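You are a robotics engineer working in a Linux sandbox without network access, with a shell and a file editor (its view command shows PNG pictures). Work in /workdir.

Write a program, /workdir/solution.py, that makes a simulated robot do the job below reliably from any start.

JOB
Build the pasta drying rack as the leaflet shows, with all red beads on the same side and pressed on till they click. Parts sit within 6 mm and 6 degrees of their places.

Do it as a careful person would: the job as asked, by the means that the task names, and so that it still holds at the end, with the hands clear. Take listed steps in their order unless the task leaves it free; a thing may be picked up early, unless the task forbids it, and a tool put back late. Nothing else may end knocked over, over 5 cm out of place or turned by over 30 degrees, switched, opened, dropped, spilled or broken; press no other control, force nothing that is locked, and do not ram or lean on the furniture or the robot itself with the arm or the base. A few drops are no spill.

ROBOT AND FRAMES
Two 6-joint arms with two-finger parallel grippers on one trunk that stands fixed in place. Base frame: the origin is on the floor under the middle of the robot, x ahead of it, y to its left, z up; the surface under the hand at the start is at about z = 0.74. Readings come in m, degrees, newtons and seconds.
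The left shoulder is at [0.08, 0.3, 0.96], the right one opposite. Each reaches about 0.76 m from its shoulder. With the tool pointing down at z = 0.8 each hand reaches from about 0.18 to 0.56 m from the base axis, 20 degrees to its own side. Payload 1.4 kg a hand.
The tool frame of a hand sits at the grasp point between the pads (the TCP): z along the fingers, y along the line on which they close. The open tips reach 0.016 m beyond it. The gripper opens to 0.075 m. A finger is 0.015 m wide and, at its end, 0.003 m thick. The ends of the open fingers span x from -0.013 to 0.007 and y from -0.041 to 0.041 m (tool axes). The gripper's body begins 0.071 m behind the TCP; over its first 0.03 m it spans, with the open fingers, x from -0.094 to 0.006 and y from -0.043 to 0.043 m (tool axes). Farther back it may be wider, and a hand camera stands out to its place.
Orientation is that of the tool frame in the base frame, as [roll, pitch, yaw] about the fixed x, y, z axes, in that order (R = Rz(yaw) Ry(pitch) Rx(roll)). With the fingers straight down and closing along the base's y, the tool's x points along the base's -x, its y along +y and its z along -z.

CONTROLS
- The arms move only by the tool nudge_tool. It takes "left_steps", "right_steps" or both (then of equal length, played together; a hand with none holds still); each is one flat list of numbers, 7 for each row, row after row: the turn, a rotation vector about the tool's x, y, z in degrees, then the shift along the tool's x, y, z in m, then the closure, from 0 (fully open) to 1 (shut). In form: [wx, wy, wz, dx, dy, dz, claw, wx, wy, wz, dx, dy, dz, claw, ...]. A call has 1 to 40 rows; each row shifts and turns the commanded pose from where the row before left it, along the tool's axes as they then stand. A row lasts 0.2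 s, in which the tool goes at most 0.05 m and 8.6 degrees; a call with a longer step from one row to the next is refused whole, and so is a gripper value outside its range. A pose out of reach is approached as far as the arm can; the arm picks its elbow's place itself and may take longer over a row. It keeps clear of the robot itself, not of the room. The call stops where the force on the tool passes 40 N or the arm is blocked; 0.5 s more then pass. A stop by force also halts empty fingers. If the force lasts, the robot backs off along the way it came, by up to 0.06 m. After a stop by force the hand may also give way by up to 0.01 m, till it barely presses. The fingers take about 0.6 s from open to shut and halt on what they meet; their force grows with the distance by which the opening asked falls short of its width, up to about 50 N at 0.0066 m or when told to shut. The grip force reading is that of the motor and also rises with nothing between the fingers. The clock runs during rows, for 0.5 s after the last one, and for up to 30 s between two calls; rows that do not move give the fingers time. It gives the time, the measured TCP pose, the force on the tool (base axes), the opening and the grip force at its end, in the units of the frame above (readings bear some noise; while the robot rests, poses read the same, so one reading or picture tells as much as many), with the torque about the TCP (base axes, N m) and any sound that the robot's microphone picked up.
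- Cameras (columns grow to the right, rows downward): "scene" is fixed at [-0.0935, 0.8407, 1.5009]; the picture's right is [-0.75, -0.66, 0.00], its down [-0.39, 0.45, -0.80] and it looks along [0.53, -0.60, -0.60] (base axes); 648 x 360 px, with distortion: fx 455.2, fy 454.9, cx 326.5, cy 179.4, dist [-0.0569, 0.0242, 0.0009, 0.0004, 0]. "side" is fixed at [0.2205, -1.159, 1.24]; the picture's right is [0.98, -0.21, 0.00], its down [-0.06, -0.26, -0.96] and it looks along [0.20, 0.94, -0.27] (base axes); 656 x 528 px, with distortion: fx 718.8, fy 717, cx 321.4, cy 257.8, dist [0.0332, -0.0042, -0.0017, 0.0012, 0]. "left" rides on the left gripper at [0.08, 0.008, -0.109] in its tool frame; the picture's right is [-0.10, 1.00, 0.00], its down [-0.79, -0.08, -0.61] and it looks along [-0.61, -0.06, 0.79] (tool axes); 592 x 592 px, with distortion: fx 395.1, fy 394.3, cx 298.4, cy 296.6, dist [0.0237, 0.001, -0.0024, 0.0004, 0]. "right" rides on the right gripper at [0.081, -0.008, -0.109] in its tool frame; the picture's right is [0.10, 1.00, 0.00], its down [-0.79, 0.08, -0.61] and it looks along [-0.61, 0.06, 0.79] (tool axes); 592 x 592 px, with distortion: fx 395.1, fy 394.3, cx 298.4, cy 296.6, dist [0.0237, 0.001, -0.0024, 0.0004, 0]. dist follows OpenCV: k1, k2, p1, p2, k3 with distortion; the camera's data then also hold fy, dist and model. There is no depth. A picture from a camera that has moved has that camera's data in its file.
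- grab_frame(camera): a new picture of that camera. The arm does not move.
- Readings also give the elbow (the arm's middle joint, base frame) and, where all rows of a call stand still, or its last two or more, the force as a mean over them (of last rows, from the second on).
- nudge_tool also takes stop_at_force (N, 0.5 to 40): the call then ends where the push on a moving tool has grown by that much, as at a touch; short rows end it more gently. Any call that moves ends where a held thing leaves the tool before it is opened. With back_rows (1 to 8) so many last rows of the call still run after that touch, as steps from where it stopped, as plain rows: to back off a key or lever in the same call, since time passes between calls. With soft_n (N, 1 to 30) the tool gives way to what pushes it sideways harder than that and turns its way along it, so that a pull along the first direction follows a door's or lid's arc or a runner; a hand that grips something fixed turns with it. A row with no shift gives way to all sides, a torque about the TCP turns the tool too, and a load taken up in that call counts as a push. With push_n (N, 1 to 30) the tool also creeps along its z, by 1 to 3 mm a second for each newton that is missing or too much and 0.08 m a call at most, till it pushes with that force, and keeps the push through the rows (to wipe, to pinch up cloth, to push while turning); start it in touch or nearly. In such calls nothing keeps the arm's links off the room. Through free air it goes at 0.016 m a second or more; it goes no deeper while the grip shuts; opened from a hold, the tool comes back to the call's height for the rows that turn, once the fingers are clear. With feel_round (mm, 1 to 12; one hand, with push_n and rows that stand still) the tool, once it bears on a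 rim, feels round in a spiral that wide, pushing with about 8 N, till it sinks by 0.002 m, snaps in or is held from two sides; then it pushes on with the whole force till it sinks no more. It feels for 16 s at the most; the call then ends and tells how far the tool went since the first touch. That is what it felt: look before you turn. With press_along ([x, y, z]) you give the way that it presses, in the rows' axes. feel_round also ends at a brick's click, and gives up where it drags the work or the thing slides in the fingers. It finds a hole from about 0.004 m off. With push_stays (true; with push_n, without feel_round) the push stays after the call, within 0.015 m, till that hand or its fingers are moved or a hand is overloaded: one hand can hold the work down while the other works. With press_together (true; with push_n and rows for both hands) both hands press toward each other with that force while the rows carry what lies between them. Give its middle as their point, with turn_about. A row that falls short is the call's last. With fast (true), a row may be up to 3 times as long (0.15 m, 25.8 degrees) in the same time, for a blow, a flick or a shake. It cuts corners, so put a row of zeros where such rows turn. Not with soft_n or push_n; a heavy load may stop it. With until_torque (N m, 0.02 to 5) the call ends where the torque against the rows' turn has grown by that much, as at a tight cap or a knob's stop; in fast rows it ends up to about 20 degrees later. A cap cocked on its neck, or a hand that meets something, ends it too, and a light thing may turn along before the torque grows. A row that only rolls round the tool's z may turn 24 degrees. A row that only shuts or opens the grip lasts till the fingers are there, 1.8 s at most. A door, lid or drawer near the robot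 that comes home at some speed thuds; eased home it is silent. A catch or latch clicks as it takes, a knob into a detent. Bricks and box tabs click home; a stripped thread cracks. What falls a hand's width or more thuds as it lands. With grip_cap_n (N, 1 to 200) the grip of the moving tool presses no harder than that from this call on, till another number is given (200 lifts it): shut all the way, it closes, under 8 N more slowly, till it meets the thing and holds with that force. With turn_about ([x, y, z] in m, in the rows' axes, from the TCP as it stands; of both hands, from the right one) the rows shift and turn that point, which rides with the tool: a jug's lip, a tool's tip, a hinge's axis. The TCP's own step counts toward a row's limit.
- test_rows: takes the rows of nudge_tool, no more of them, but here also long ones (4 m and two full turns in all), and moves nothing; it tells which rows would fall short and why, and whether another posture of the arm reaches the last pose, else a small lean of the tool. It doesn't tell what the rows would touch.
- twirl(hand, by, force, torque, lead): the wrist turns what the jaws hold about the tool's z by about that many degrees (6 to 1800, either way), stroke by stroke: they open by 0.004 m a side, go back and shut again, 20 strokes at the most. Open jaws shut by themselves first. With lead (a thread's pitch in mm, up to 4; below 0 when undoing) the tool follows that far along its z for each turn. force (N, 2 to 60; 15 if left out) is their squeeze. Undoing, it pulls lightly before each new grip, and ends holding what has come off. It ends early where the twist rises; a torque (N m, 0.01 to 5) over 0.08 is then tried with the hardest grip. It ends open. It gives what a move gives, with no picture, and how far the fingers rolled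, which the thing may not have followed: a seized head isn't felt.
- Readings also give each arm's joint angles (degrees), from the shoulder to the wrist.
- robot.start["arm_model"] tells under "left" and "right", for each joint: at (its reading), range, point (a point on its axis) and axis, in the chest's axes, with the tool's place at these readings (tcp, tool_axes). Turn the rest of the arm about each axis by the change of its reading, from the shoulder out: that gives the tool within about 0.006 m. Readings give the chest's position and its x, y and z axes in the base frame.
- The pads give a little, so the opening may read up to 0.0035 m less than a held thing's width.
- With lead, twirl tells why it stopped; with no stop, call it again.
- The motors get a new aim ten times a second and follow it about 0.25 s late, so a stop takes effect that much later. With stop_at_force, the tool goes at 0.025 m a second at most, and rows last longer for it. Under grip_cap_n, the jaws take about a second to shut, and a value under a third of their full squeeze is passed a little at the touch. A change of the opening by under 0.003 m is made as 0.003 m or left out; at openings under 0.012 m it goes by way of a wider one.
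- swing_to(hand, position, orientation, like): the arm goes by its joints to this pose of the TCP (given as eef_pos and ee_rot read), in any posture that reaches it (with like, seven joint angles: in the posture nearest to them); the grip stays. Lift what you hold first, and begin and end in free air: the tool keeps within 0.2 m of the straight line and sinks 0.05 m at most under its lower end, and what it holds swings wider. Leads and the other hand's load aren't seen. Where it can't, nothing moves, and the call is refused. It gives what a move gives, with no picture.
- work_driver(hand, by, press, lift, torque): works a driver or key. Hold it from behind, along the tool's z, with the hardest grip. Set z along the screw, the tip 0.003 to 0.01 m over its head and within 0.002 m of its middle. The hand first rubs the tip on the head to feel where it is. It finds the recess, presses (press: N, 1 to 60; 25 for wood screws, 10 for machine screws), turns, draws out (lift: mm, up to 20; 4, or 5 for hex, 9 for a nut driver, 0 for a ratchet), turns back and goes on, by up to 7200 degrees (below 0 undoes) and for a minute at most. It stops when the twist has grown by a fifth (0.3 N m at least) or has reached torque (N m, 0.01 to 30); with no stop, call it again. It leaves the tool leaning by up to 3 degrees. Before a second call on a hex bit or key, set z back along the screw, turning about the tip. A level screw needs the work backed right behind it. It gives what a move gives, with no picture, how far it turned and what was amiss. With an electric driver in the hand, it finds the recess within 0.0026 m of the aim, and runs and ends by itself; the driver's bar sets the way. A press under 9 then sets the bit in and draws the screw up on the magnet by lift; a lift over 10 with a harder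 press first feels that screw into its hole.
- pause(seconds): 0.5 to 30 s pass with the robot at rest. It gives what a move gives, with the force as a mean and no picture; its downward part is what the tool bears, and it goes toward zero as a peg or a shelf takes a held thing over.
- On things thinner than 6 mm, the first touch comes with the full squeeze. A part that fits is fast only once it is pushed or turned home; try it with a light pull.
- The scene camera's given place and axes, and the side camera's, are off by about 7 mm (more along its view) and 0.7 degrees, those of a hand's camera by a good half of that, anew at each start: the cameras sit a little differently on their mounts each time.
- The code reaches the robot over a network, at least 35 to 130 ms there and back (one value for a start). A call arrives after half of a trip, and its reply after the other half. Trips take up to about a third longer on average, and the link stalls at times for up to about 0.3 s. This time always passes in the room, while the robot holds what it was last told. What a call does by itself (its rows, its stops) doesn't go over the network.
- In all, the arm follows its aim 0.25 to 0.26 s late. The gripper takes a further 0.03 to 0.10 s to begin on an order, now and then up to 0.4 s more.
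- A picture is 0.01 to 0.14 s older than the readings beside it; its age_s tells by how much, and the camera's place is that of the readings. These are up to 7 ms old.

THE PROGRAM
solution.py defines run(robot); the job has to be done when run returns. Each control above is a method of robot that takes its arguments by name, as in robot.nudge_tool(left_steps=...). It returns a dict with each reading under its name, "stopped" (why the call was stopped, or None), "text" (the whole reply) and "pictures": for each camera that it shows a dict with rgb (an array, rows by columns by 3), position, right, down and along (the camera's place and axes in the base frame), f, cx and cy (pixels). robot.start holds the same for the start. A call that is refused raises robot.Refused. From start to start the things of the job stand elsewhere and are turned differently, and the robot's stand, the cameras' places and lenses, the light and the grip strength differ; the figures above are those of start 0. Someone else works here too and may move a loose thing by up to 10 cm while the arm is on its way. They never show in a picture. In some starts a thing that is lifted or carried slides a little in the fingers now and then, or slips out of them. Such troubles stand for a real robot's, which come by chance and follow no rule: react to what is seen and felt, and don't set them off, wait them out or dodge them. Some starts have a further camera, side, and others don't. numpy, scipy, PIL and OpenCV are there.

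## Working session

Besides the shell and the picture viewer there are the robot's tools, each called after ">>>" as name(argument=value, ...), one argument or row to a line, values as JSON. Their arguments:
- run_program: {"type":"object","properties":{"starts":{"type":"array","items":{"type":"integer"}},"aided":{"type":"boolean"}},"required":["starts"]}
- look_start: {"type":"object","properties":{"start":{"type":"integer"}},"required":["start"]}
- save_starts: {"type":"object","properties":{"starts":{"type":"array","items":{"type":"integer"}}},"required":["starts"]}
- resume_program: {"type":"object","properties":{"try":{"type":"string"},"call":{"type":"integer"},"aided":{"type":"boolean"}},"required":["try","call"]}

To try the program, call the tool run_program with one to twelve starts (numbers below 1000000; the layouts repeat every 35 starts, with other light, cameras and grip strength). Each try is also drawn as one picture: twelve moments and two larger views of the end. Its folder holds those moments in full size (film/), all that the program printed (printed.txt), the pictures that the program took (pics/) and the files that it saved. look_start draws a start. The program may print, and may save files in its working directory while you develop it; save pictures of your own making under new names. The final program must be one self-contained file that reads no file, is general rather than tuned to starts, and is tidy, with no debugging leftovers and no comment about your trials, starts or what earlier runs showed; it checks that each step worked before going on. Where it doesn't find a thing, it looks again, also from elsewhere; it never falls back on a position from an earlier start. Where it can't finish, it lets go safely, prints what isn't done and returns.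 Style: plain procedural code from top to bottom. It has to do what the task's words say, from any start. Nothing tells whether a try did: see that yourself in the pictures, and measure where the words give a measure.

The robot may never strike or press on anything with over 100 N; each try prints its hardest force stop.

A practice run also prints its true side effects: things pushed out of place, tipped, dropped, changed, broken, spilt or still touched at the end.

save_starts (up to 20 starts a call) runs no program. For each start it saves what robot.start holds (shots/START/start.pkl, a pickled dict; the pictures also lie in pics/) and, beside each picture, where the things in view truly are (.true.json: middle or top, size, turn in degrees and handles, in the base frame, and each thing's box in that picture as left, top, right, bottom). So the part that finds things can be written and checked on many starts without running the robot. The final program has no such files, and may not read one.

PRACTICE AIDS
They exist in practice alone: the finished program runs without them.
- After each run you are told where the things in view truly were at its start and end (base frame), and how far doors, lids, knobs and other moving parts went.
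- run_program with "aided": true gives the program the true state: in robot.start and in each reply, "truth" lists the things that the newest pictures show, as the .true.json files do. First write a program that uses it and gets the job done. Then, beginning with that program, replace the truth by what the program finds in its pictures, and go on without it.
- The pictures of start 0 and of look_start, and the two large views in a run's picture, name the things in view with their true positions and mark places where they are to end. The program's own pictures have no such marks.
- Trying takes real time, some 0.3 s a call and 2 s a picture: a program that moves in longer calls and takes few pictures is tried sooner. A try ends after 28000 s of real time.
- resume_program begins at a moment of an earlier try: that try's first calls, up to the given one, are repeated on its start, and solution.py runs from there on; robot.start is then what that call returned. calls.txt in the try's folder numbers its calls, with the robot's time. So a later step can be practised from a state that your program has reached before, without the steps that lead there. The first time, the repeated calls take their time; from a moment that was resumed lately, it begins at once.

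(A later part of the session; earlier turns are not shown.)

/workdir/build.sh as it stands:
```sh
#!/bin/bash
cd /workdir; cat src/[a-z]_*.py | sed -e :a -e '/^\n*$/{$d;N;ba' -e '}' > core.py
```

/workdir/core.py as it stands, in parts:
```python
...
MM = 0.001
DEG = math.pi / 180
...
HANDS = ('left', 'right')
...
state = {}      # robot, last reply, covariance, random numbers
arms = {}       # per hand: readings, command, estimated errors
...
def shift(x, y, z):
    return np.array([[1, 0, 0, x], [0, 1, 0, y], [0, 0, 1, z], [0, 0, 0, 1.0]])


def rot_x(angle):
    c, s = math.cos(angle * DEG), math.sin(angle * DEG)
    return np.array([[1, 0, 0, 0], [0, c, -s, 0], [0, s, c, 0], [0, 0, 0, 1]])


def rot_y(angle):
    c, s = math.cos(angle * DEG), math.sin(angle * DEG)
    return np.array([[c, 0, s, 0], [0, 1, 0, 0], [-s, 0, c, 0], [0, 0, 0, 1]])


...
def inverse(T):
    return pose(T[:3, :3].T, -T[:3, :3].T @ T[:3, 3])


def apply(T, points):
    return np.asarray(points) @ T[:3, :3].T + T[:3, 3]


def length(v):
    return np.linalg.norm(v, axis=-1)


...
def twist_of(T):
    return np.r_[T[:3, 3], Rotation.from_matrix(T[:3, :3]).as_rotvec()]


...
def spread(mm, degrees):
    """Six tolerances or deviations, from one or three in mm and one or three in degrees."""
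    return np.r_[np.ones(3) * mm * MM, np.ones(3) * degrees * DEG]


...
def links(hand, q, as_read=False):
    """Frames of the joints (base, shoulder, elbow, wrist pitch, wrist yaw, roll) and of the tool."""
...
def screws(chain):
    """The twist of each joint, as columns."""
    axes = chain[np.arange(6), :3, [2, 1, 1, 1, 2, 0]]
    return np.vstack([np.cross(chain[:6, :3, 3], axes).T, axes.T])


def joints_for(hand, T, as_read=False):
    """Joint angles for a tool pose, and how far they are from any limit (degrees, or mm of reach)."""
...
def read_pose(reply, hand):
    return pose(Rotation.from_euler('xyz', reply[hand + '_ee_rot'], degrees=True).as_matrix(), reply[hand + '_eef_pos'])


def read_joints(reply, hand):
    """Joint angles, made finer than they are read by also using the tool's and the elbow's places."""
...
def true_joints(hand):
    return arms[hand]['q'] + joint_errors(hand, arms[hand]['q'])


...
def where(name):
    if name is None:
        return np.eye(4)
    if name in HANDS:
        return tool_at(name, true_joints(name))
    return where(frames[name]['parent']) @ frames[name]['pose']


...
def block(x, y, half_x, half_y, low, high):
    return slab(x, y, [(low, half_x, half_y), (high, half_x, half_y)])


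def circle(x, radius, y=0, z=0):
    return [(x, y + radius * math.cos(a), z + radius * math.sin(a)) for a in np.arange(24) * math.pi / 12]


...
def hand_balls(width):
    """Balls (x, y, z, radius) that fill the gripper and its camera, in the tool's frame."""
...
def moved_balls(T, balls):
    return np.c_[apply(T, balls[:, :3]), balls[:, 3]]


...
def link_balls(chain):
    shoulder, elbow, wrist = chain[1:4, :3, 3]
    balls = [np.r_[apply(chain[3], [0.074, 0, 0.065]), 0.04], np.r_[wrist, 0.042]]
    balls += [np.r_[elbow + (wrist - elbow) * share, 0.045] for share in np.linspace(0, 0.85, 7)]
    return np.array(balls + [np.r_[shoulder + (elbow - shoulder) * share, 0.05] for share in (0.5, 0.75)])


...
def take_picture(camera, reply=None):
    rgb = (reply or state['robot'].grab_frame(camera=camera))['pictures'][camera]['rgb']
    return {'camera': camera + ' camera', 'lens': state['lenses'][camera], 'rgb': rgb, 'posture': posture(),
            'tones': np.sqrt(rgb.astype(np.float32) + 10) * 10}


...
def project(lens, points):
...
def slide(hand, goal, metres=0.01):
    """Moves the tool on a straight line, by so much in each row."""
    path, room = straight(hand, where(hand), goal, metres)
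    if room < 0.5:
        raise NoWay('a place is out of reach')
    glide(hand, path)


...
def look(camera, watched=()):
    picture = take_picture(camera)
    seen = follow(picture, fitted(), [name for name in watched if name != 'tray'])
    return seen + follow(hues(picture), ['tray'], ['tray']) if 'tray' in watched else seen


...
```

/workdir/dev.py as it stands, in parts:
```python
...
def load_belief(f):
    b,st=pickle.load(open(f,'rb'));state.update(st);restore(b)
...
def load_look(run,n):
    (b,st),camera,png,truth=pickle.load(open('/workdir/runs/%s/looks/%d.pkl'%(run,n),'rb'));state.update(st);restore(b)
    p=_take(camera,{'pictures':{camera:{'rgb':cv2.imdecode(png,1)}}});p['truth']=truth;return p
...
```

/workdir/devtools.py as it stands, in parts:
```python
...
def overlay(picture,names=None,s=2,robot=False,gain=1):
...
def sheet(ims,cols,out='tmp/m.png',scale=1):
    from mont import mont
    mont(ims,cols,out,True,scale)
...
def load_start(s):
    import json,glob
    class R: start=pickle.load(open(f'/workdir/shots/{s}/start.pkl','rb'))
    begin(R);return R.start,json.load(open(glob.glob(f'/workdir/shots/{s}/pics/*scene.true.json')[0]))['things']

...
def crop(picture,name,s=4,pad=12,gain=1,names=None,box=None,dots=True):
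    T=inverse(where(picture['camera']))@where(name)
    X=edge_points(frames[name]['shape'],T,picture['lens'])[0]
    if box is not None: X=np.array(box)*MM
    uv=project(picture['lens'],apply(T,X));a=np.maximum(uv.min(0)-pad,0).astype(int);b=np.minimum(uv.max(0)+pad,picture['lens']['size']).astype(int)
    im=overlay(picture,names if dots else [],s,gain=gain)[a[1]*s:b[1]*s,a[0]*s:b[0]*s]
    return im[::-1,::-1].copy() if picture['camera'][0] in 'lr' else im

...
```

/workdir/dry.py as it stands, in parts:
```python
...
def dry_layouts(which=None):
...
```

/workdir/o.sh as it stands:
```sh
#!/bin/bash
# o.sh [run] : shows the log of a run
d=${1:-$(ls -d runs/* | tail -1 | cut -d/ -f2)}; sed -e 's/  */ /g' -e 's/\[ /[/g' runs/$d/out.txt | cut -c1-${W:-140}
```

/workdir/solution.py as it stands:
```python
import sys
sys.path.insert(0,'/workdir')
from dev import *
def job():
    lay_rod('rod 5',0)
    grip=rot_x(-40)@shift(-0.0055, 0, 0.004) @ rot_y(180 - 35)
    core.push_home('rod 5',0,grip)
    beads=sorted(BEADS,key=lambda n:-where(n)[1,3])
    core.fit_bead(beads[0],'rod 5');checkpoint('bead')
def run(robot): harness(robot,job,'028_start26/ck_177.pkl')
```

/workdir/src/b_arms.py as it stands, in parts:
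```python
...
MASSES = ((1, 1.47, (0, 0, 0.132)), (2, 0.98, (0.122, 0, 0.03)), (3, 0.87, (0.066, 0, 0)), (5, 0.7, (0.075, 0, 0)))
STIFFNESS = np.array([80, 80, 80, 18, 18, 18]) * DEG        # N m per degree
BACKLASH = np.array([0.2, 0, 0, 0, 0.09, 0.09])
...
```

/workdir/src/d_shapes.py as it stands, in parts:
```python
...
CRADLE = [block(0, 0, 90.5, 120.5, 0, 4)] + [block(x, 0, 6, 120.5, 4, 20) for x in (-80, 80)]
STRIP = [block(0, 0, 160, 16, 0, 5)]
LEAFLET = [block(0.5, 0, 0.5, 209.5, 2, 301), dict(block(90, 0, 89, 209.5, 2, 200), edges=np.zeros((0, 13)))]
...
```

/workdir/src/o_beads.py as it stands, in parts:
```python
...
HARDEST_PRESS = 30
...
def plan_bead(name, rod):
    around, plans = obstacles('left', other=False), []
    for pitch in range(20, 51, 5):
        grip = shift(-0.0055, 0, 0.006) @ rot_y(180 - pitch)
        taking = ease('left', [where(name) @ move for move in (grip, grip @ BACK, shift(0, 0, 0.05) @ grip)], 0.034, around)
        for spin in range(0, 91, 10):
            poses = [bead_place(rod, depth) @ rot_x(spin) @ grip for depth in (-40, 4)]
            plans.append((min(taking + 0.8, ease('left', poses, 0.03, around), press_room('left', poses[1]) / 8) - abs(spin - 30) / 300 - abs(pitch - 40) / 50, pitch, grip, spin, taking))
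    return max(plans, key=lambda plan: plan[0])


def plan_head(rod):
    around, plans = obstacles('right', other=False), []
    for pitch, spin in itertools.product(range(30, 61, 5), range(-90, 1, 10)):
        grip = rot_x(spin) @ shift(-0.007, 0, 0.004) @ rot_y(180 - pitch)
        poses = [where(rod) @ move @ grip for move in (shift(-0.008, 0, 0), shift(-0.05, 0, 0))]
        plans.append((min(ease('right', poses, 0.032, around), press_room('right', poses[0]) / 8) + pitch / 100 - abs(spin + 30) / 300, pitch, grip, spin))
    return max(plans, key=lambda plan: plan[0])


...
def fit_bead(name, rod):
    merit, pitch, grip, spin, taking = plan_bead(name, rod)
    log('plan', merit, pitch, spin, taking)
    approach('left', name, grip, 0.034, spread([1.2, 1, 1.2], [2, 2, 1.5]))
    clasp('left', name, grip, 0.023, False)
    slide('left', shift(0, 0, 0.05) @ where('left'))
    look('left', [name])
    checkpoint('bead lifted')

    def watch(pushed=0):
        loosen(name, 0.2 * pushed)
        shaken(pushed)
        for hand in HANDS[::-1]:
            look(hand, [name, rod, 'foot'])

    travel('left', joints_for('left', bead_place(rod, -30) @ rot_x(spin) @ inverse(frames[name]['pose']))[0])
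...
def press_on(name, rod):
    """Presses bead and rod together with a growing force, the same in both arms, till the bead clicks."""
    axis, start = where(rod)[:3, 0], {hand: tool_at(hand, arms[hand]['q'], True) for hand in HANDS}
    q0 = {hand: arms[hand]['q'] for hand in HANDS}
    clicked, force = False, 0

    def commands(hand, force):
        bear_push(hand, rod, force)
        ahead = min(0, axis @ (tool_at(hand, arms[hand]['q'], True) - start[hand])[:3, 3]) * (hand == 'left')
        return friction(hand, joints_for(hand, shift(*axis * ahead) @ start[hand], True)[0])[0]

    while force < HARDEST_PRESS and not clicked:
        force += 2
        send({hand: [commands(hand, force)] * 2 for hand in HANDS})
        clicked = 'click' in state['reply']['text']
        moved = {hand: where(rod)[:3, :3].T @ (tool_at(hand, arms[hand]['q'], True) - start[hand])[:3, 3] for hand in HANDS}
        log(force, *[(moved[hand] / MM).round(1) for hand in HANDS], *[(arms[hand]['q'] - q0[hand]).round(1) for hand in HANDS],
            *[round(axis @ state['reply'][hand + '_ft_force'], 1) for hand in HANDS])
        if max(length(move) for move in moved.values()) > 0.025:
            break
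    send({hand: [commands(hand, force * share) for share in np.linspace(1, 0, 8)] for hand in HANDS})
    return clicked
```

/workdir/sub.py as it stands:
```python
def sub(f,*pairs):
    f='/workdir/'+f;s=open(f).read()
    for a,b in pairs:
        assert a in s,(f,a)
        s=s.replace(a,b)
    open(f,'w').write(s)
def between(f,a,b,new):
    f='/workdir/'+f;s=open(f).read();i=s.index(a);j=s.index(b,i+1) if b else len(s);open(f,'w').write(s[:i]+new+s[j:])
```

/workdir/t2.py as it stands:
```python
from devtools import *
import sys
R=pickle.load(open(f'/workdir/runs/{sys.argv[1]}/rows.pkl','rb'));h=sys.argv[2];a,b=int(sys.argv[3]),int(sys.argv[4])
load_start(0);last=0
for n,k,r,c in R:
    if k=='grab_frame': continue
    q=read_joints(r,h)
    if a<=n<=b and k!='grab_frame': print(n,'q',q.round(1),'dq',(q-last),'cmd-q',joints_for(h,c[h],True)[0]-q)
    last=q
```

```bash
cd /workdir && ./o.sh | cut -c1-130; cat > t.py <<'E'
from dev import *
import glob
L=sorted(int(f.split('/')[-1][:-4]) for f in glob.glob('runs/029_start26/looks/*.pkl'))
print(L)
ims=[]
for n in L[1:5]:
    p=load_look('029_start26',n)
    ims.append(cv2.resize(overlay(p,s=1,gain=1.2)[::-1,::-1],(450,450)))
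sheet(ims,4)
E
python t.py
```

```text
177 replay dq [-0. 0.04 -0.03 -0.03 -0.02 0.01] [-0.02 0.01 -0.01 0.01 0.01 -0.06]
183 look left rod5:0.77/48 d2.1/0.4 foot:0.86/675 d0.5/0.1
183 home [-1.3 0.1 -0.5 -0.1 0. -0. ] 0.4586953104685601
183 plan 1.1166421713420362 45 50 0.9145856171694869
186 look left bead0:0.76/40 d0.2/0.1
188 look left bead0:0.84/46 d1.2/0.4
191 look left bead0:0.81/52 d0.1/0.2
193 width 0.022 [-0.03 0.01 -0.51 0.07 0.49 0.03] [-0.08 0.14 -0.65 0.08 0.5 -0. ]
195 look left bead0:0.60/35 d2.3/0.2
195 CK bead lifted t=389 cpu=8
196 >> heard: thud, thud
196 plan 1.703854799689554 60 -30
198 look right rod5:0.89/40 d0.0/0.0
200 look right rod5:0.90/47 d0.2/0.0
204 look right rod5:0.90/56 d0.2/0.0
206 look right bead0:0.00/0 d0.0/0.0 rod5:0.86/38 d0.3/0.1 foot:0.86/487 d0.1/0.1
207 look left bead0:0.80/35 d0.8/0.3 rod5:0.00/0 d0.4/0.1 foot:0.73/335 d0.1/0.1
207 CK both t=414 cpu=12
208 rehearsal [-1.3 -2.4 -3.3 -0.4 0.1 -0. ]
209 rehearsal [0.1 -0.7 0.1 -0.2 -0. 0.1]
210 rehearsal [-0.3 1.1 0.1 -0.1 0.1 0.2]
211 look right bead0:0.00/0 d0.0/0.0 rod5:0.86/38 d0.1/0.0 foot:0.85/487 d0.0/0.0
212 look left bead0:0.69/34 d0.1/0.2 rod5:0.00/0 d0.1/0.0 foot:0.74/326 d0.1/0.0
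212 seen [-3.6 -0.8 -1.2 -0.3 0.2 0.2]
213 rehearsal [-0.2 -0.8 0. -0.1 0.2 0.1]
214 pushed [0.6 0.3 -0.2 0.1 0.1 -0.1]
215 look right bead0:0.00/0 d0.0/0.0 rod5:0.88/38 d0.2/0.1 foot:0.86/487 d0.1/0.0
216 look left bead0:0.82/34 d0.1/0.2 rod5:0.00/0 d0.2/0.1 foot:0.78/325 d0.1/0.0
216 seen [8.4 0.1 -0.6 0.2 -0. -0.3]
216 CK entered t=431 cpu=13
217 2 [-1.5 0.5 -1.2] [1.7 0.9 -0.1] [-0.1 0. 0.2 -0. -0.1 0.1] [0.2 0. -0. 0. -0. -0. ] 2.4 -2.7
218 4 [-2.6 0.4 -0.7] [2.3 1.2 0.4] [-0.2 0. 0.2 -0.1 -0.1 0.1] [0.2 0. -0.1 -0. 0. 0. ] 4.2 -2.7
219 6 [-3.9 0.5 -0.9] [2.8 1.6 0.3] [-0.3 0. 0.2 -0.2 -0.1 -0.2] [0.3 -0. -0. -0.1 0. 0.1] 5.8 -4.1
220 8 [-4.8 0.7 -1.2] [3.7 2. 0.3] [-0.4 -0. 0.3 -0.2 -0.1 -0.1] [0.4 0. -0. -0.1 0.1 0.1] 6.8 -5.9
221 10 [-6.5 -0.1 -1.5] [4.3 2.2 0.5] [-0.8 -0. 0.3 -0.3 0.6 -0.2] [0.5 -0. 0. -0.1 -0.2 0.1] 8.2 -8.3
222 12 [-8.2 -0.9 -1.7] [4.8 2.2 0.5] [-1.1 -0. 0.3 -0.5 1.1 -0.3] [0.6 -0. 0. -0.2 -0.3 0.2] 10.1 -9.0
223 14 [-9.7 -2.1 -1.9] [5. 2.1 0.4] [-1.4 -0.1 0.5 -1.2 1.7 -0.6] [0.7 -0. 0. -0.2 -0.5 0.2] 11.7 -11.2
224 16 [-11.5 -2.9 -2.2] [5.5 2.1 0.6] [-1.7 -0.1 0.5 -1.4 2.2 -0.8] [0.7 -0.1 -0. -0.2 -0.6 0.2] 13.6 -13.2
225 >> heard: snap
225 18 [-13.4 -3.6 -1.7] [6.2 2.1 0.5] [-1.9 -0.1 0.5 -1.7 2.5 -1.1] [0.8 -0. -0. -0.3 -0.9 0.3] 16.2 -14.1
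226 20 [-14.9 -4.3 -2. ] [6.6 2.2 0.3] [-2.2 -0.2 0.6 -2. 3.2 -1.4] [0.9 -0. -0. -0.3 -1. 0.2] 17.2 -16.4
227 >> stops so far: 1 | stopped in row 2 (left hand): the arm was blocked; the commanded pose is now the measured one
228 >> stops so far: 1
229 >> stops so far: 1
229 FAILED the arm was stopped: stopped in row 2 (left hand): the arm was blocked; the commanded pose is now the measured one ['fi
229 CK end t=446 cpu=13
[183, 186, 188, 191, 195, 198, 200, 204, 206, 207, 211, 212, 215, 216]
```

View /workdir/tmp/m.png

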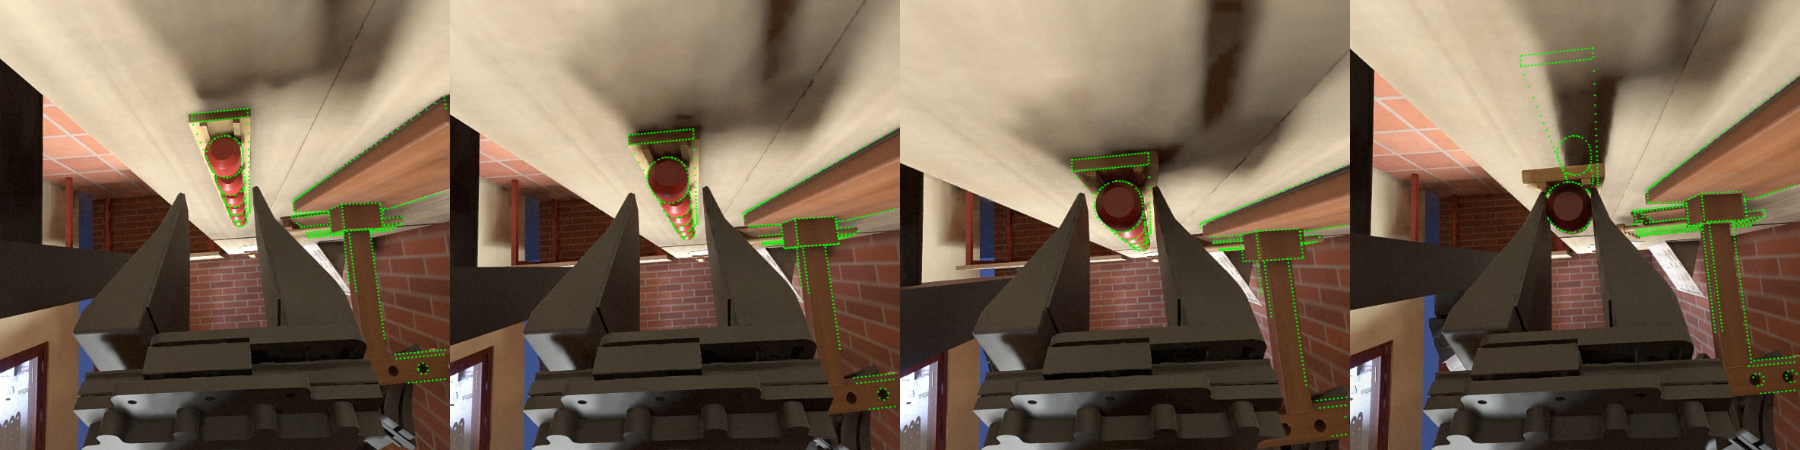

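```bash
cd /workdir && for h in left right; do python t2.py 029_start26 $h 216 227 | sed 's/dq \[[^]]*\]//' | sed -n '1p;3p;6p;9p;11p;12p'; done; cat > t.py <<'E'
from dev import *
R=pickle.load(open('runs/029_start26/rows.pkl','rb'))
for n,k,r,c in R:
    if n in(221,225,226,227): print(n,*[(length((inverse(read_pose(r,h))@c[h])[:3,3]).round(3),(length(twist_of(inverse(read_pose(r,h))@c[h])[3:])/DEG).round(1),r[h+'_ft_force']) for h in HANDS])
p=load_look('029_start26',191)
frames['strip']['shape']=STRIP+[block(0,y,150,2,5,11) for y in(-9,9)]
a=crop(p,'bead 0',s=6,pad=45,gain=1.3,names=['strip'])[::-1,::-1]
p=load_look('029_start26',186)
frames['strip']['shape']=STRIP+[block(0,y,150,2,5,11) for y in(-9,9)]
b=crop(p,'bead 0',s=6,pad=45,gain=1.3,names=['strip'])[::-1,::-1]
sheet([a,b],2,scale=.7)
E
python t.py
```

```text
217 q [ -0.4  37.4  76.2  19.8 -52.7  94.8]  cmd-q [-0.74 -0.15 -0.25  0.16 -0.86 -0.15]
219 q [ -0.7  37.3  76.3  19.6 -52.7  94.5]  cmd-q [-2.53 -0.28  0.09  0.13 -2.53 -0.18]
222 q [ -1.4  37.3  76.3  19.3 -51.5  94.4]  cmd-q [-4.84 -0.47  0.53  0.18 -6.16 -0.61]
225 q [ -2.2  37.2  76.5  18.1 -50.   93.6]  cmd-q [-7.05 -0.64  0.87  0.87 -9.89 -0.53]
227 q [ -1.9  37.3  76.5  17.8 -48.7  93.5]  cmd-q [ -9.48  -0.85   1.24   0.79 -12.68  -0.93]
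217 q [ 13.2  34.7  80.3   9.7  47.1 -61.6]  cmd-q [ 0.53 -0.14 -0.19 -0.36  0.81  0.03]
219 q [ 13.3  34.7  80.3   9.6  47.1 -61.5]  cmd-q [ 1.87 -0.09 -0.43 -0.95  2.11 -0.04]
222 q [ 13.6  34.7  80.3   9.5  46.9 -61.4]  cmd-q [ 3.8  -0.01 -0.79 -1.81  4.44 -0.14]
225 q [ 13.8  34.6  80.3   9.4  46.2 -61.3]  cmd-q [ 5.71  0.01 -1.04 -2.77  7.02 -0.21]
227 q [ 13.3  34.7  80.2   9.8  45.7 -61.5]  cmd-q [ 7.67 -0.   -1.14 -3.84  8.89 -0.03]
221 (np.float64(0.056), np.float64(8.3), [1.3, 8.1, -0.4]) (np.float64(0.043), np.float64(6.9), [-2.3, -8.0, -0.2])
225 (np.float64(0.1), np.float64(15.8), [5.6, 15.5, 0.9]) (np.float64(0.079), np.float64(12.9), [-2.1, -13.9, -0.3])
226 (np.float64(0.112), np.float64(17.8), [6.1, 16.5, 0.8]) (np.float64(0.088), np.float64(14.3), [-2.3, -16.2, 0.7])
227 (np.float64(0.133), np.float64(20.6), [1.1, 2.3, 0.6]) (np.float64(0.104), np.float64(16.7), [-0.3, -1.4, -0.3])
```

View /workdir/tmp/m.png

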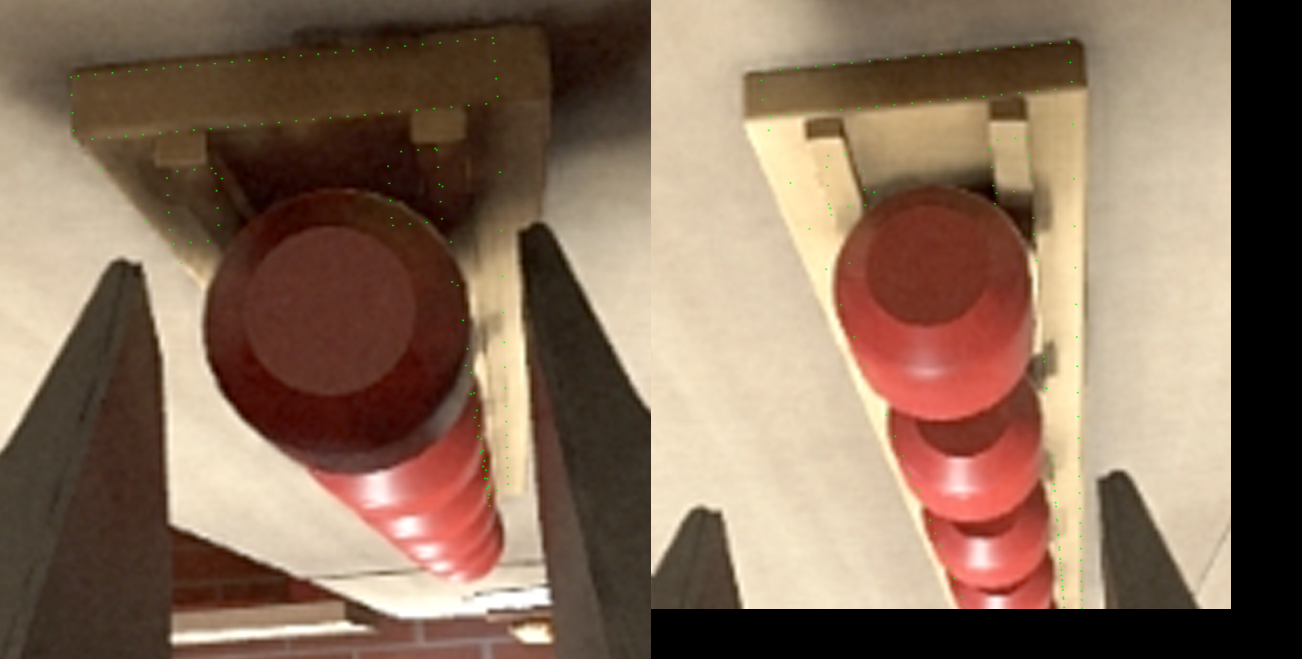

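```bash
cd /workdir && cat > t.py <<'E'
from dev import *
R=pickle.load(open('runs/029_start26/rows.pkl','rb'))
load_belief('runs/029_start26/ck_216.pkl')
for h in HANDS:
    E=[];T=[]
    for n,k,r,c in R:
        if 217<=n<=226:
            q=read_joints(r,h);ch=links(h,q,True);f=np.array(r[h+'_ft_force']);w=np.r_[f,np.array(r[h+'_ft_torque'])+np.cross(ch[6][:3,3],f)]
            E.append(joints_for(h,c[h],True)[0]-q);T.append(-screws(ch).T@w)
    E=np.array(E);T=np.array(T)
    print(h,[round(np.polyfit(E[:,j]*DEG,T[:,j],1)[0],1) for j in range(6)],E[-1],T[-1])
print(R[-3][2]['text'][-400:])
E
python t.py
```

```text
left [np.float64(73.6), np.float64(-61.1), np.float64(67.6), np.float64(45.0), np.float64(11.8), np.float64(9.8)] [ -7.82  -0.66   0.91   1.02 -11.26  -0.5 ] [-10.31   0.29   1.29   0.85  -2.54  -0.1 ]
right [np.float64(73.1), np.float64(-33.9), np.float64(63.0), np.float64(16.1), np.float64(12.3), np.float64(-7.3)] [ 6.35  0.03 -1.17 -3.06  7.83 -0.2 ] [ 8.28  0.62 -0.81 -0.69  1.62  0.05]
.0, 80.2, 9.8, 44.4, -61.5]
right_elbow: [0.226, -0.261, 1.177]
left joints allow a turn about the tool's z of: [20.0, -210.0]
right joints allow a turn about the tool's z of: [180.0, -50.0]
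chest position: [-0.0, 0.0, 0.9601]
chest axes: [[1.0, 0.0, 0.0], [0.0, 1.0, 0.0], [0.0, 0.0, 1.0]]
stops so far: 1
stopped in row 2 (left hand): the arm was blocked; the commanded pose is now the measured one
```

```bash
cd /workdir && cat > t.py <<'E'
from dev import *
load_belief('runs/029_start26/ck_216.pkl')
for run,h,a,b in (('025_start26','right',0,999),('029_start26','left',207,226),('028_start26','right',0,999)):
    R=pickle.load(open(f'runs/{run}/rows.pkl','rb'))
    E=[];T=[]
    for n,k,r,c in R:
        if a<=n<=b and k=='nudge_tool':
            q=read_joints(r,h);ch=links(h,q,True);f=np.array(r[h+'_ft_force']);w=np.r_[f,np.array(r[h+'_ft_torque'])+np.cross(ch[6][:3,3],f)]
            E.append(joints_for(h,c[h],True)[0]-q);T.append(-screws(ch).T@w)
    E=np.array(E)*DEG;T=np.array(T);X=np.c_[E,np.ones(len(E))]
    K=np.linalg.lstsq(X,T,rcond=None)[0];print(run,len(E));print(K[:6].T.round(0));print('res',(T-X@K).std(0),'diag',[round(float(np.polyfit(E[:,j],T[:,j],1)[0]),1) for j in range(6)])
E
python t.py
```

```text
025_start26 84
[[ 25.  -8.  29.  30. -23.  14.]
 [ 64.  15.  30.  16.   9.   7.]
 [ 54. -12.  52.  40. -15.  13.]
 [ 19. -14.  30.  26. -14.   8.]
 [ -4.  -6.   8.   9. -10.   3.]
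 [  0.  -2.   6.   5.  -3.   2.]]
res [0.24 0.26 0.29 0.15 0.09 0.04] diag [125.7, -11.8, 68.6, -46.4, -18.1, 13.8]
029_start26 15
[[  56.   15.  -95. -126.  -12.   30.]
 [  21.  -17.  -37.  -70.  -29.   82.]
 [ -14.  -67.    7.   18.    4.   93.]
 [ -15.  -45.   14.   29.   10.   46.]
 [  23.   14.  -38.  -56.  -13.    6.]
 [   4.   11.   -2.   -7.   -3.  -10.]]
res [0.18 0.16 0.18 0.11 0.07 0.02] diag [66.9, 1.4, 61.6, -14.3, 9.1, 15.7]
028_start26 117
[[ 62.  -4.   5. -10. -26. -18.]
 [ -8.  21.  34.  -7.   1.  -2.]
 [-18.  -4.  56.  -7.  -6.   4.]
 [ -7.  -7.  32.  -5.  -3.   0.]
 [ 26.  -7.  -0.  -1.  -5.  -3.]
 [  4.  -0.   4.  -3.   5.   4.]]
res [0.31 0.23 0.25 0.15 0.1  0.05] diag [16.1, -5.8, 65.1, -3.1, -6.2, 4.9]
```

```bash
cd /workdir && cat > t.py <<'E'
from sub import *
sub('src/b_arms.py',("[80, 80, 80, 18, 18, 18]","[80, 80, 80, 11, 11, 11]"))
sub('src/d_shapes.py',("STRIP = [block(0, 0, 160, 16, 0, 5)]","STRIP = [block(0, 0, 160, 18, 0, 5)] + [block(0, y, 156, 2, 5, 8) for y in (-10, 10)]"))
sub('src/o_beads.py',("        grip = shift(-0.0055, 0, 0.006) @ rot_y(180 - pitch)\n","""        corner = 16 * math.cos(pitch * DEG) + 7 * math.sin(pitch * DEG)      # of the fingertips, which must clear the rails
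        grip = shift((3 - 16 * math.sin(pitch * DEG)) * MM, 0, (corner - 6.3) * MM) @ rot_y(180 - pitch)
"""),
("range(30, 61, 5), range(-90, 1, 10)):\n        grip = rot_x(spin) @ shift(-0.007, 0, 0.004)","range(45, 91, 5), range(-120, 1, 10)):\n        grip = rot_x(spin) @ shift(-0.009, 0, 0.002)"),
("+ pitch / 100 - abs","+ pitch / 30 - abs"),
("    slide('left', shift(0, 0, 0.05) @ where('left'))\n    look('left', [name])\n","    slide('left', shift(0, 0, 0.015) @ where('left'), 0.004)\n    look('left', [name, 'strip'])\n    slide('left', shift(0, 0, 0.035) @ where('left'))\n"),
("spread([1.2, 1, 1.2], [2, 2, 1.5])","spread([0.9, 1, 0.9], [2, 2, 1.5])"),
("while force < HARDEST_PRESS and not clicked:\n        force += 2","while force < HARDEST_PRESS:\n        force += 3 if force < 12 else 1"),
("clicked = 'click' in state['reply']['text']","clicked = any(sound in state['reply']['text'] for sound in ('click', 'snap'))"),
("*[round(axis @ state['reply'][hand + '_ft_force'], 1) for hand in HANDS])","*[(round(length(d[:3]) / MM), round(length(d[3:]) / DEG, 1), round(abs(joints_for(hand, arms[hand]['command'], True)[0] - arms[hand]['q']).max(), 1)) for hand in HANDS for d in [twist_of(inverse(read_pose(state['reply'], hand)) @ arms[hand]['command']).tolist()]])"),
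)
E
python t.py; sed -i 's/round(length(d\[3:\]) \/ DEG, 1), round(abs(\(.*\)).max(), 1))/float(round(length(d[3:]) \/ DEG, 1)), float(round(abs(\1).max(), 1)))/' src/o_beads.py; ./build.sh; sed -i "s/    lay_rod('rod 5',0)/    lay_rod('rod 5',0);frames['strip']['shape']=STRIP/" solution.py
```

```text
(no output)
```

>>> resume_program(
  try="028_start26",
  call=177,
  aided=true,
)

```text
start 26: the program ran to its end; ended at 447 s after 52 calls; force stops 0; side effects: tallarin rod is still touched; tallarin bead is still touched; picture: runs/030_start26/film.png
truly, at the start (base frame, m): pasta rack foot middle [0.535, 0.07, 0.766], turned -99.0 degrees; flour tray middle [0.455, 0.516, 0.749], turned 112.0 degrees; rack upright middle [0.558, 0.335, 0.867], turned -99.0 degrees; rack upright middle [0.548, 0.272, 0.867], turned -99.0 degrees; drying rod middle [0.528, -0.192, 0.763], turned -71.0 degrees; drying rod middle [0.542, -0.23, 0.763], turned -71.0 degrees; drying rod middle [0.555, -0.268, 0.763], turned -71.0 degrees; drying rod middle [0.568, -0.306, 0.763], turned -71.0 degrees; drying rod middle [0.581, -0.343, 0.763], turned -71.0 degrees; drying rod middle [0.594, -0.381, 0.763], turned -71.0 degrees; end bead middle [0.354, 0.197, 0.757], turned -179.0 degrees; end bead middle [0.355, 0.143, 0.757], turned -179.0 degrees; end bead middle [0.357, 0.089, 0.757], turned -179.0 degrees; end bead middle [0.358, 0.035, 0.757], turned -179.0 degrees; end bead middle [0.359, -0.019, 0.757], turned -179.0 degrees; end bead middle [0.362, -0.073, 0.757], turned 2.0 degrees
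truly, at the end (base frame, m): pasta rack foot middle [0.535, 0.07, 0.766], turned -99.0 degrees; flour tray middle [0.455, 0.516, 0.749], turned 112.0 degrees; rack upright middle [0.519, -0.034, 0.873], turned -98.0 degrees; rack upright middle [0.551, 0.174, 0.873], turned -99.0 degrees; drying rod middle [0.634, 0.052, 0.973], turned -8.0 degrees; drying rod middle [0.542, -0.23, 0.763], turned -71.0 degrees; drying rod middle [0.555, -0.268, 0.763], turned -71.0 degrees; drying rod middle [0.568, -0.306, 0.763], turned -71.0 degrees; drying rod middle [0.581, -0.344, 0.763], turned -71.0 degrees; drying rod middle [0.594, -0.381, 0.763], turned -71.0 degrees; end bead middle [0.653, 0.179, 0.973], turned 172.0 degrees; end bead middle [0.355, 0.143, 0.757], turned -179.0 degrees; end bead middle [0.357, 0.089, 0.757], turned -179.0 degrees; end bead middle [0.358, 0.035, 0.757], turned -179.0 degrees; end bead middle [0.359, -0.019, 0.757], turned -179.0 degrees; end bead middle [0.362, -0.073, 0.757], turned 2.0 degrees
```

```bash
cd /workdir && W=175 ./o.sh | grep -v "rehears"
```

```text
177 replay dq [0. 0.01 0. -0.02 -0.02 0.01] [-0.01 -0.01 0.02 0.01 -0. -0.06]
183 look left rod5:0.61/49 d1.7/0.3 foot:0.84/677 d0.6/0.2
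183 home [-1.6 0.1 -0.5 -0.1 0. -0. ] 0.4633496701720563
183 plan 1.5009861776837599 40 50 1.2955503336071847
186 look left bead0:0.82/40 d0.2/0.2
188 look left bead0:0.80/45 d0.1/0.1
190 look left bead0:0.81/52 d1.0/0.3
191 width 0.0219 [-0.53 0.35 0.21 0.25 0.18 0.29] [-0.8 0.86 0.09 0.15 0.13 0.36]
193 look left bead0:0.85/36 d0.9/0.2 strip:0.62/16 d0.1/0.0
194 CK bead lifted t=388 cpu=6
195 plan 3.934569683372164 90 -30
197 look right rod5:0.75/63 d0.6/0.1
199 look right rod5:0.83/77 d0.3/0.0
203 look right rod5:0.75/101 d0.1/0.0
206 look right bead0:0.00/0 d0.1/0.0 rod5:0.82/71 d0.6/0.1 foot:0.79/759 d1.8/0.4
207 look left bead0:0.83/36 d0.2/0.2 rod5:0.00/0 d0.4/0.1 foot:0.68/347 d1.6/0.5
207 CK both t=416 cpu=9
211 look right bead0:0.00/0 d0.0/0.0 rod5:0.79/71 d0.3/0.1 foot:0.81/759 d0.0/0.0
212 look left bead0:0.71/36 d0.1/0.1 rod5:0.00/0 d0.1/0.0 foot:0.74/330 d0.2/0.0
212 seen [-3.5 -1.4 -1.6 -0.2 0.2 0. ]
214 pushed [0.7 -0.2 0.3 -0.1 -0.1 0. ]
215 look right bead0:0.00/0 d0.0/0.0 rod5:0.87/71 d0.3/0.0 foot:0.81/761 d0.2/0.0
216 look left bead0:0.76/36 d0.0/0.3 rod5:0.00/0 d0.5/0.1 foot:0.75/328 d0.3/0.0
216 seen [8.5 -0.3 -0.3 -0.1 -0.4 0.1]
216 CK entered t=433 cpu=10
217 3 [-3.3 0.6 -0.9] [2.1 1.4 0.1] [-0.3 0. 0.2 -0.1 -0.3 0.1] [0.2 0. -0. -0.1 0.1 0. ] (18, 3.1, 2.3) (10, 1.3, 1.0)
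218 6 [-5.4 0.8 -0.8] [3. 1.9 0.3] [-0.4 0. 0.2 -0.1 -0.4 0. ] [0.3 0. -0. -0.1 0.1 0.1] (39, 6.5, 4.4) (21, 2.6, 2.0)
219 9 [-7.7 1.1 -0.6] [4.3 2.7 0.2] [-0.6 -0. 0.2 -0.1 -0.5 -0. ] [0.5 0. 0. -0.2 0.1 0.2] (59, 9.8, 6.6) (31, 3.9, 2.9)
220 12 [-9.2 1.3 -0.4] [4.9 3.2 0.4] [-0.7 -0. 0.2 -0.2 -0.6 -0.1] [0.5 -0. 0. -0.3 0.1 0.2] (79, 13.3, 8.9) (42, 5.3, 3.9)
221 13 [-10.2 1.4 -0.5] [5.2 3.5 0.4] [-0.8 -0. 0.2 -0.3 -0.6 -0.5] [0.6 0. 0. -0.3 0.1 0.3] (86, 14.4, 9.6) (45, 5.6, 4.3)
222 14 [-11.1 1.2 -0.2] [5.5 3.6 0.4] [-0.9 -0. 0.2 -0.4 -0.6 -0.6] [0.6 0. 0. -0.3 0.1 0.3] (93, 15.6, 10.4) (49, 6.1, 4.6)
223 15 [-11.9 1.1 0.1] [5.8 3.8 0.5] [-1. -0. 0.3 -0.5 -0.7 -0.7] [0.7 0. 0. -0.4 0.1 0.3] (100, 16.7, 11.0) (52, 6.5, 4.9)
224 >> heard: snap
224 16 [-13.4 1.1 0.1] [5.9 3.9 0.5] [-1.1 -0. 0.3 -0.6 -0.6 -0.8] [0.7 0. -0. -0.4 0.2 0.3] (105, 17.8, 11.8) (56, 6.9, 5.3)
225 17 [-14.2 1. 0.3] [6.5 4.1 0.6] [-1.3 -0.1 0.3 -0.6 -0.5 -0.8] [0.7 0. -0. -0.4 0.1 0.4] (113, 19.0, 12.7) (60, 7.5, 5.6)
226 18 [-15. 0.9 0.3] [6.7 4.1 0.5] [-1.3 -0. 0.3 -0.8 -0.5 -1. ] [0.7 0. 0. -0.4 0.1 0.3] (119, 20.2, 13.4) (63, 8.0, 5.9)
227 >> stops so far: 1 | stopped in row 2 (left hand): the arm was blocked; the commanded pose is now the measured one
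228 >> stops so far: 1
229 >> stops so far: 1
229 FAILED the arm was stopped: stopped in row 2 (left hand): the arm was blocked; the commanded pose is now the measured one ['fit_bead', 'press_on', 'send']
229 CK end t=447 cpu=11
```

```bash
cd /workdir && cat > t.py <<'E'
from dry import *
import cv2
ims=[]
for s in dry_layouts():
    im=np.full((150,290,3),255,np.uint8)
    P=lambda p:(int((0.75-p[1])*200),int((0.95-p[0])*200))
    for n,c in (('foot',(0,0,150)),('strip',(0,0,255)),('holder',(0,150,0)),('cradle',(200,100,0)),('tray',(120,120,120)),('leaflet',(0,0,0))):
        if n not in frames: continue
        part=frames[n]['shape'][-1 if n=='leaflet' else 0];h=part['half']
        cv2.polylines(im,[np.array([P(apply(where(n),part['middle']+h*[i,j,-1])) for i,j in((1,1),(1,-1),(-1,-1),(-1,1))])],True,c,1)
    for r in RODS: cv2.line(im,P(where(r)[:3,3]),P((where(r)@TIP)[:3,3]),(200,160,100));cv2.circle(im,P(where(r)[:3,3]),2,(0,0,0))
    for u in UPRIGHTS: cv2.line(im,P(apply(where(u),(0,.118,0))),P(apply(where(u),(0,-.118,0))),(0,150,0))
    cv2.line(im,P((.5,.7)),P((.5,-.7)),(220,220,220));cv2.line(im,P((.2,0)),P((.9,0)),(220,220,220))
    cv2.putText(im,str(s),(2,14),0,.5,(0,0,0));im[-1]=0;im[:,-1]=0;ims.append(im)
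sheet(ims,6)
E
python t.py
```

```text
(no output)
```

View /workdir/tmp/m.png

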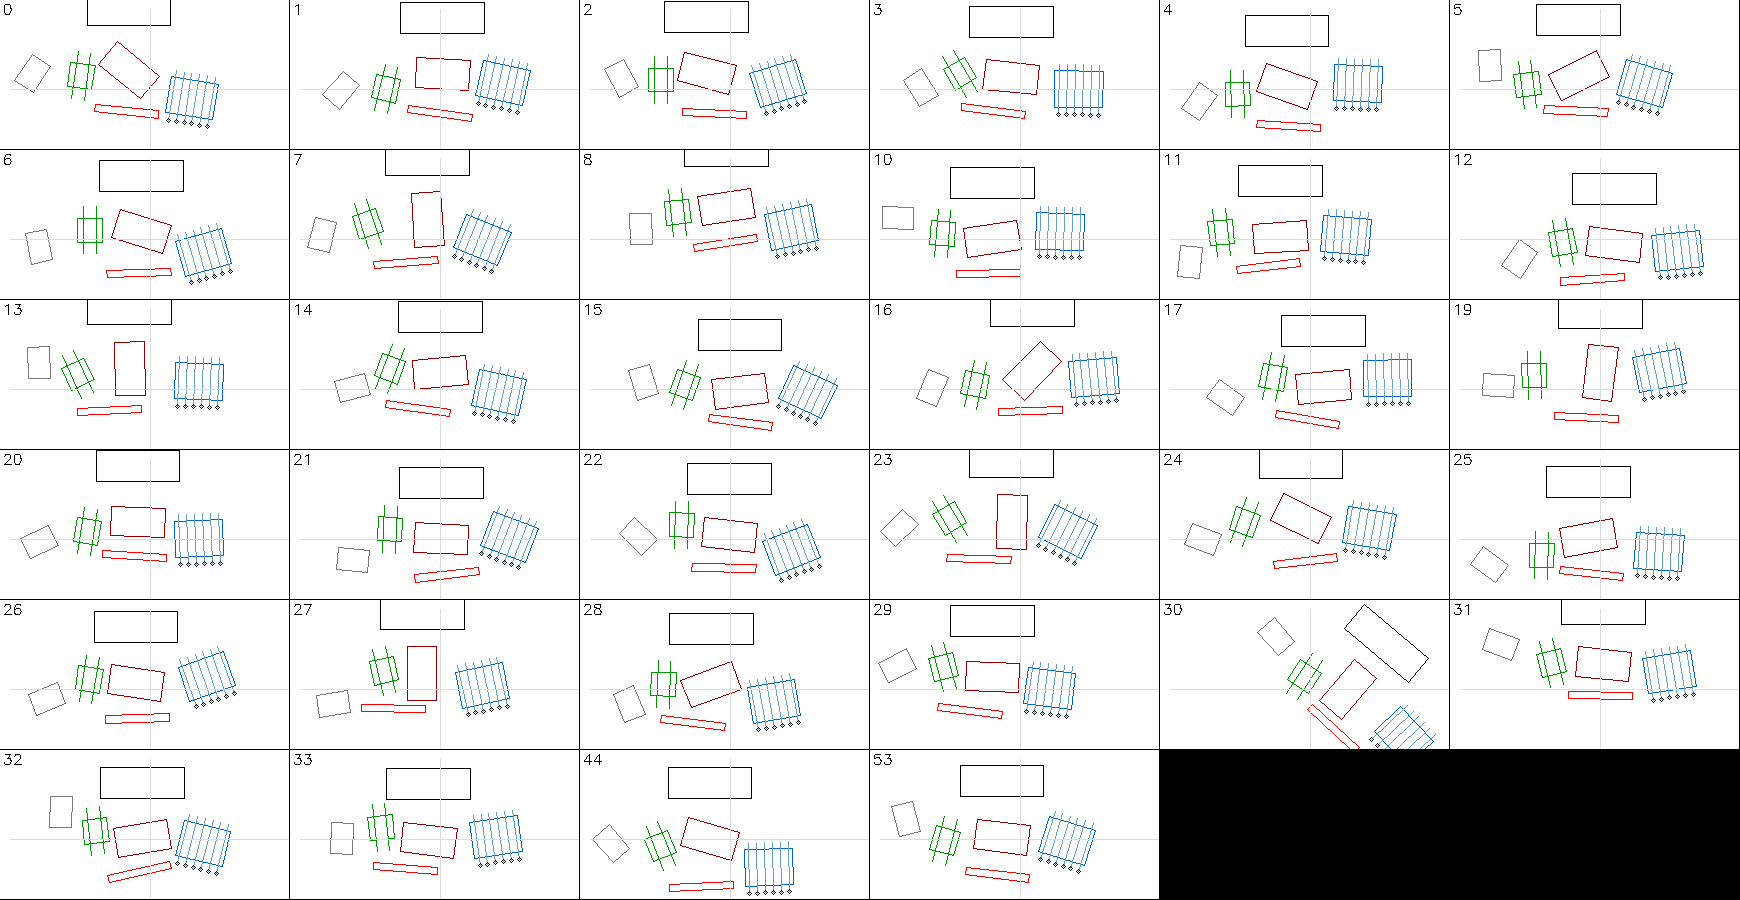

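```bash
cd /workdir && cat > t.py <<'E'
from dev import *
import glob,os
ims=[]
def draw(p,hands,s=3):
    im=cv2.resize((255*(p['rgb'][:,:,::-1]/255.)**.6).astype(np.uint8),None,fx=s,fy=s,interpolation=cv2.INTER_CUBIC);C=inverse(where(p['camera']));out=[]
    for h in hands:
        B=link_balls(links(h,true_joints(h)))[:5];T=hand_balls(arms[h]['width']);B=np.vstack([B,moved_balls(where(h),T[T[:,3]>.02])])
        X=apply(C,B[:,:3]);uv=project(p['lens'],X)
        for u,x,b in zip(uv,X,B): cv2.circle(im,tuple((u*s).astype(int)),int(b[3]*p['lens']['f']/x[2]*s),(0,255,0),1)
        c=(uv[1]*s).astype(int);r=int(.2*p['lens']['f']/X[1,2]*s);out.append(cv2.resize(im[max(0,c[1]-r*2//3):c[1]+r*4//3,max(0,c[0]-r):c[0]+r],(480,480)))
    return out
for s in (0,4,6):
    S,_=load_start(s)
    if 'side' in S['pictures']: ims+=draw(take_picture('side',S),['right'])
    if s==0: ims+=draw(take_picture('scene',S),['left'])
sheet(ims[:3],3)
E
python t.py
```

```text
(no output)
```

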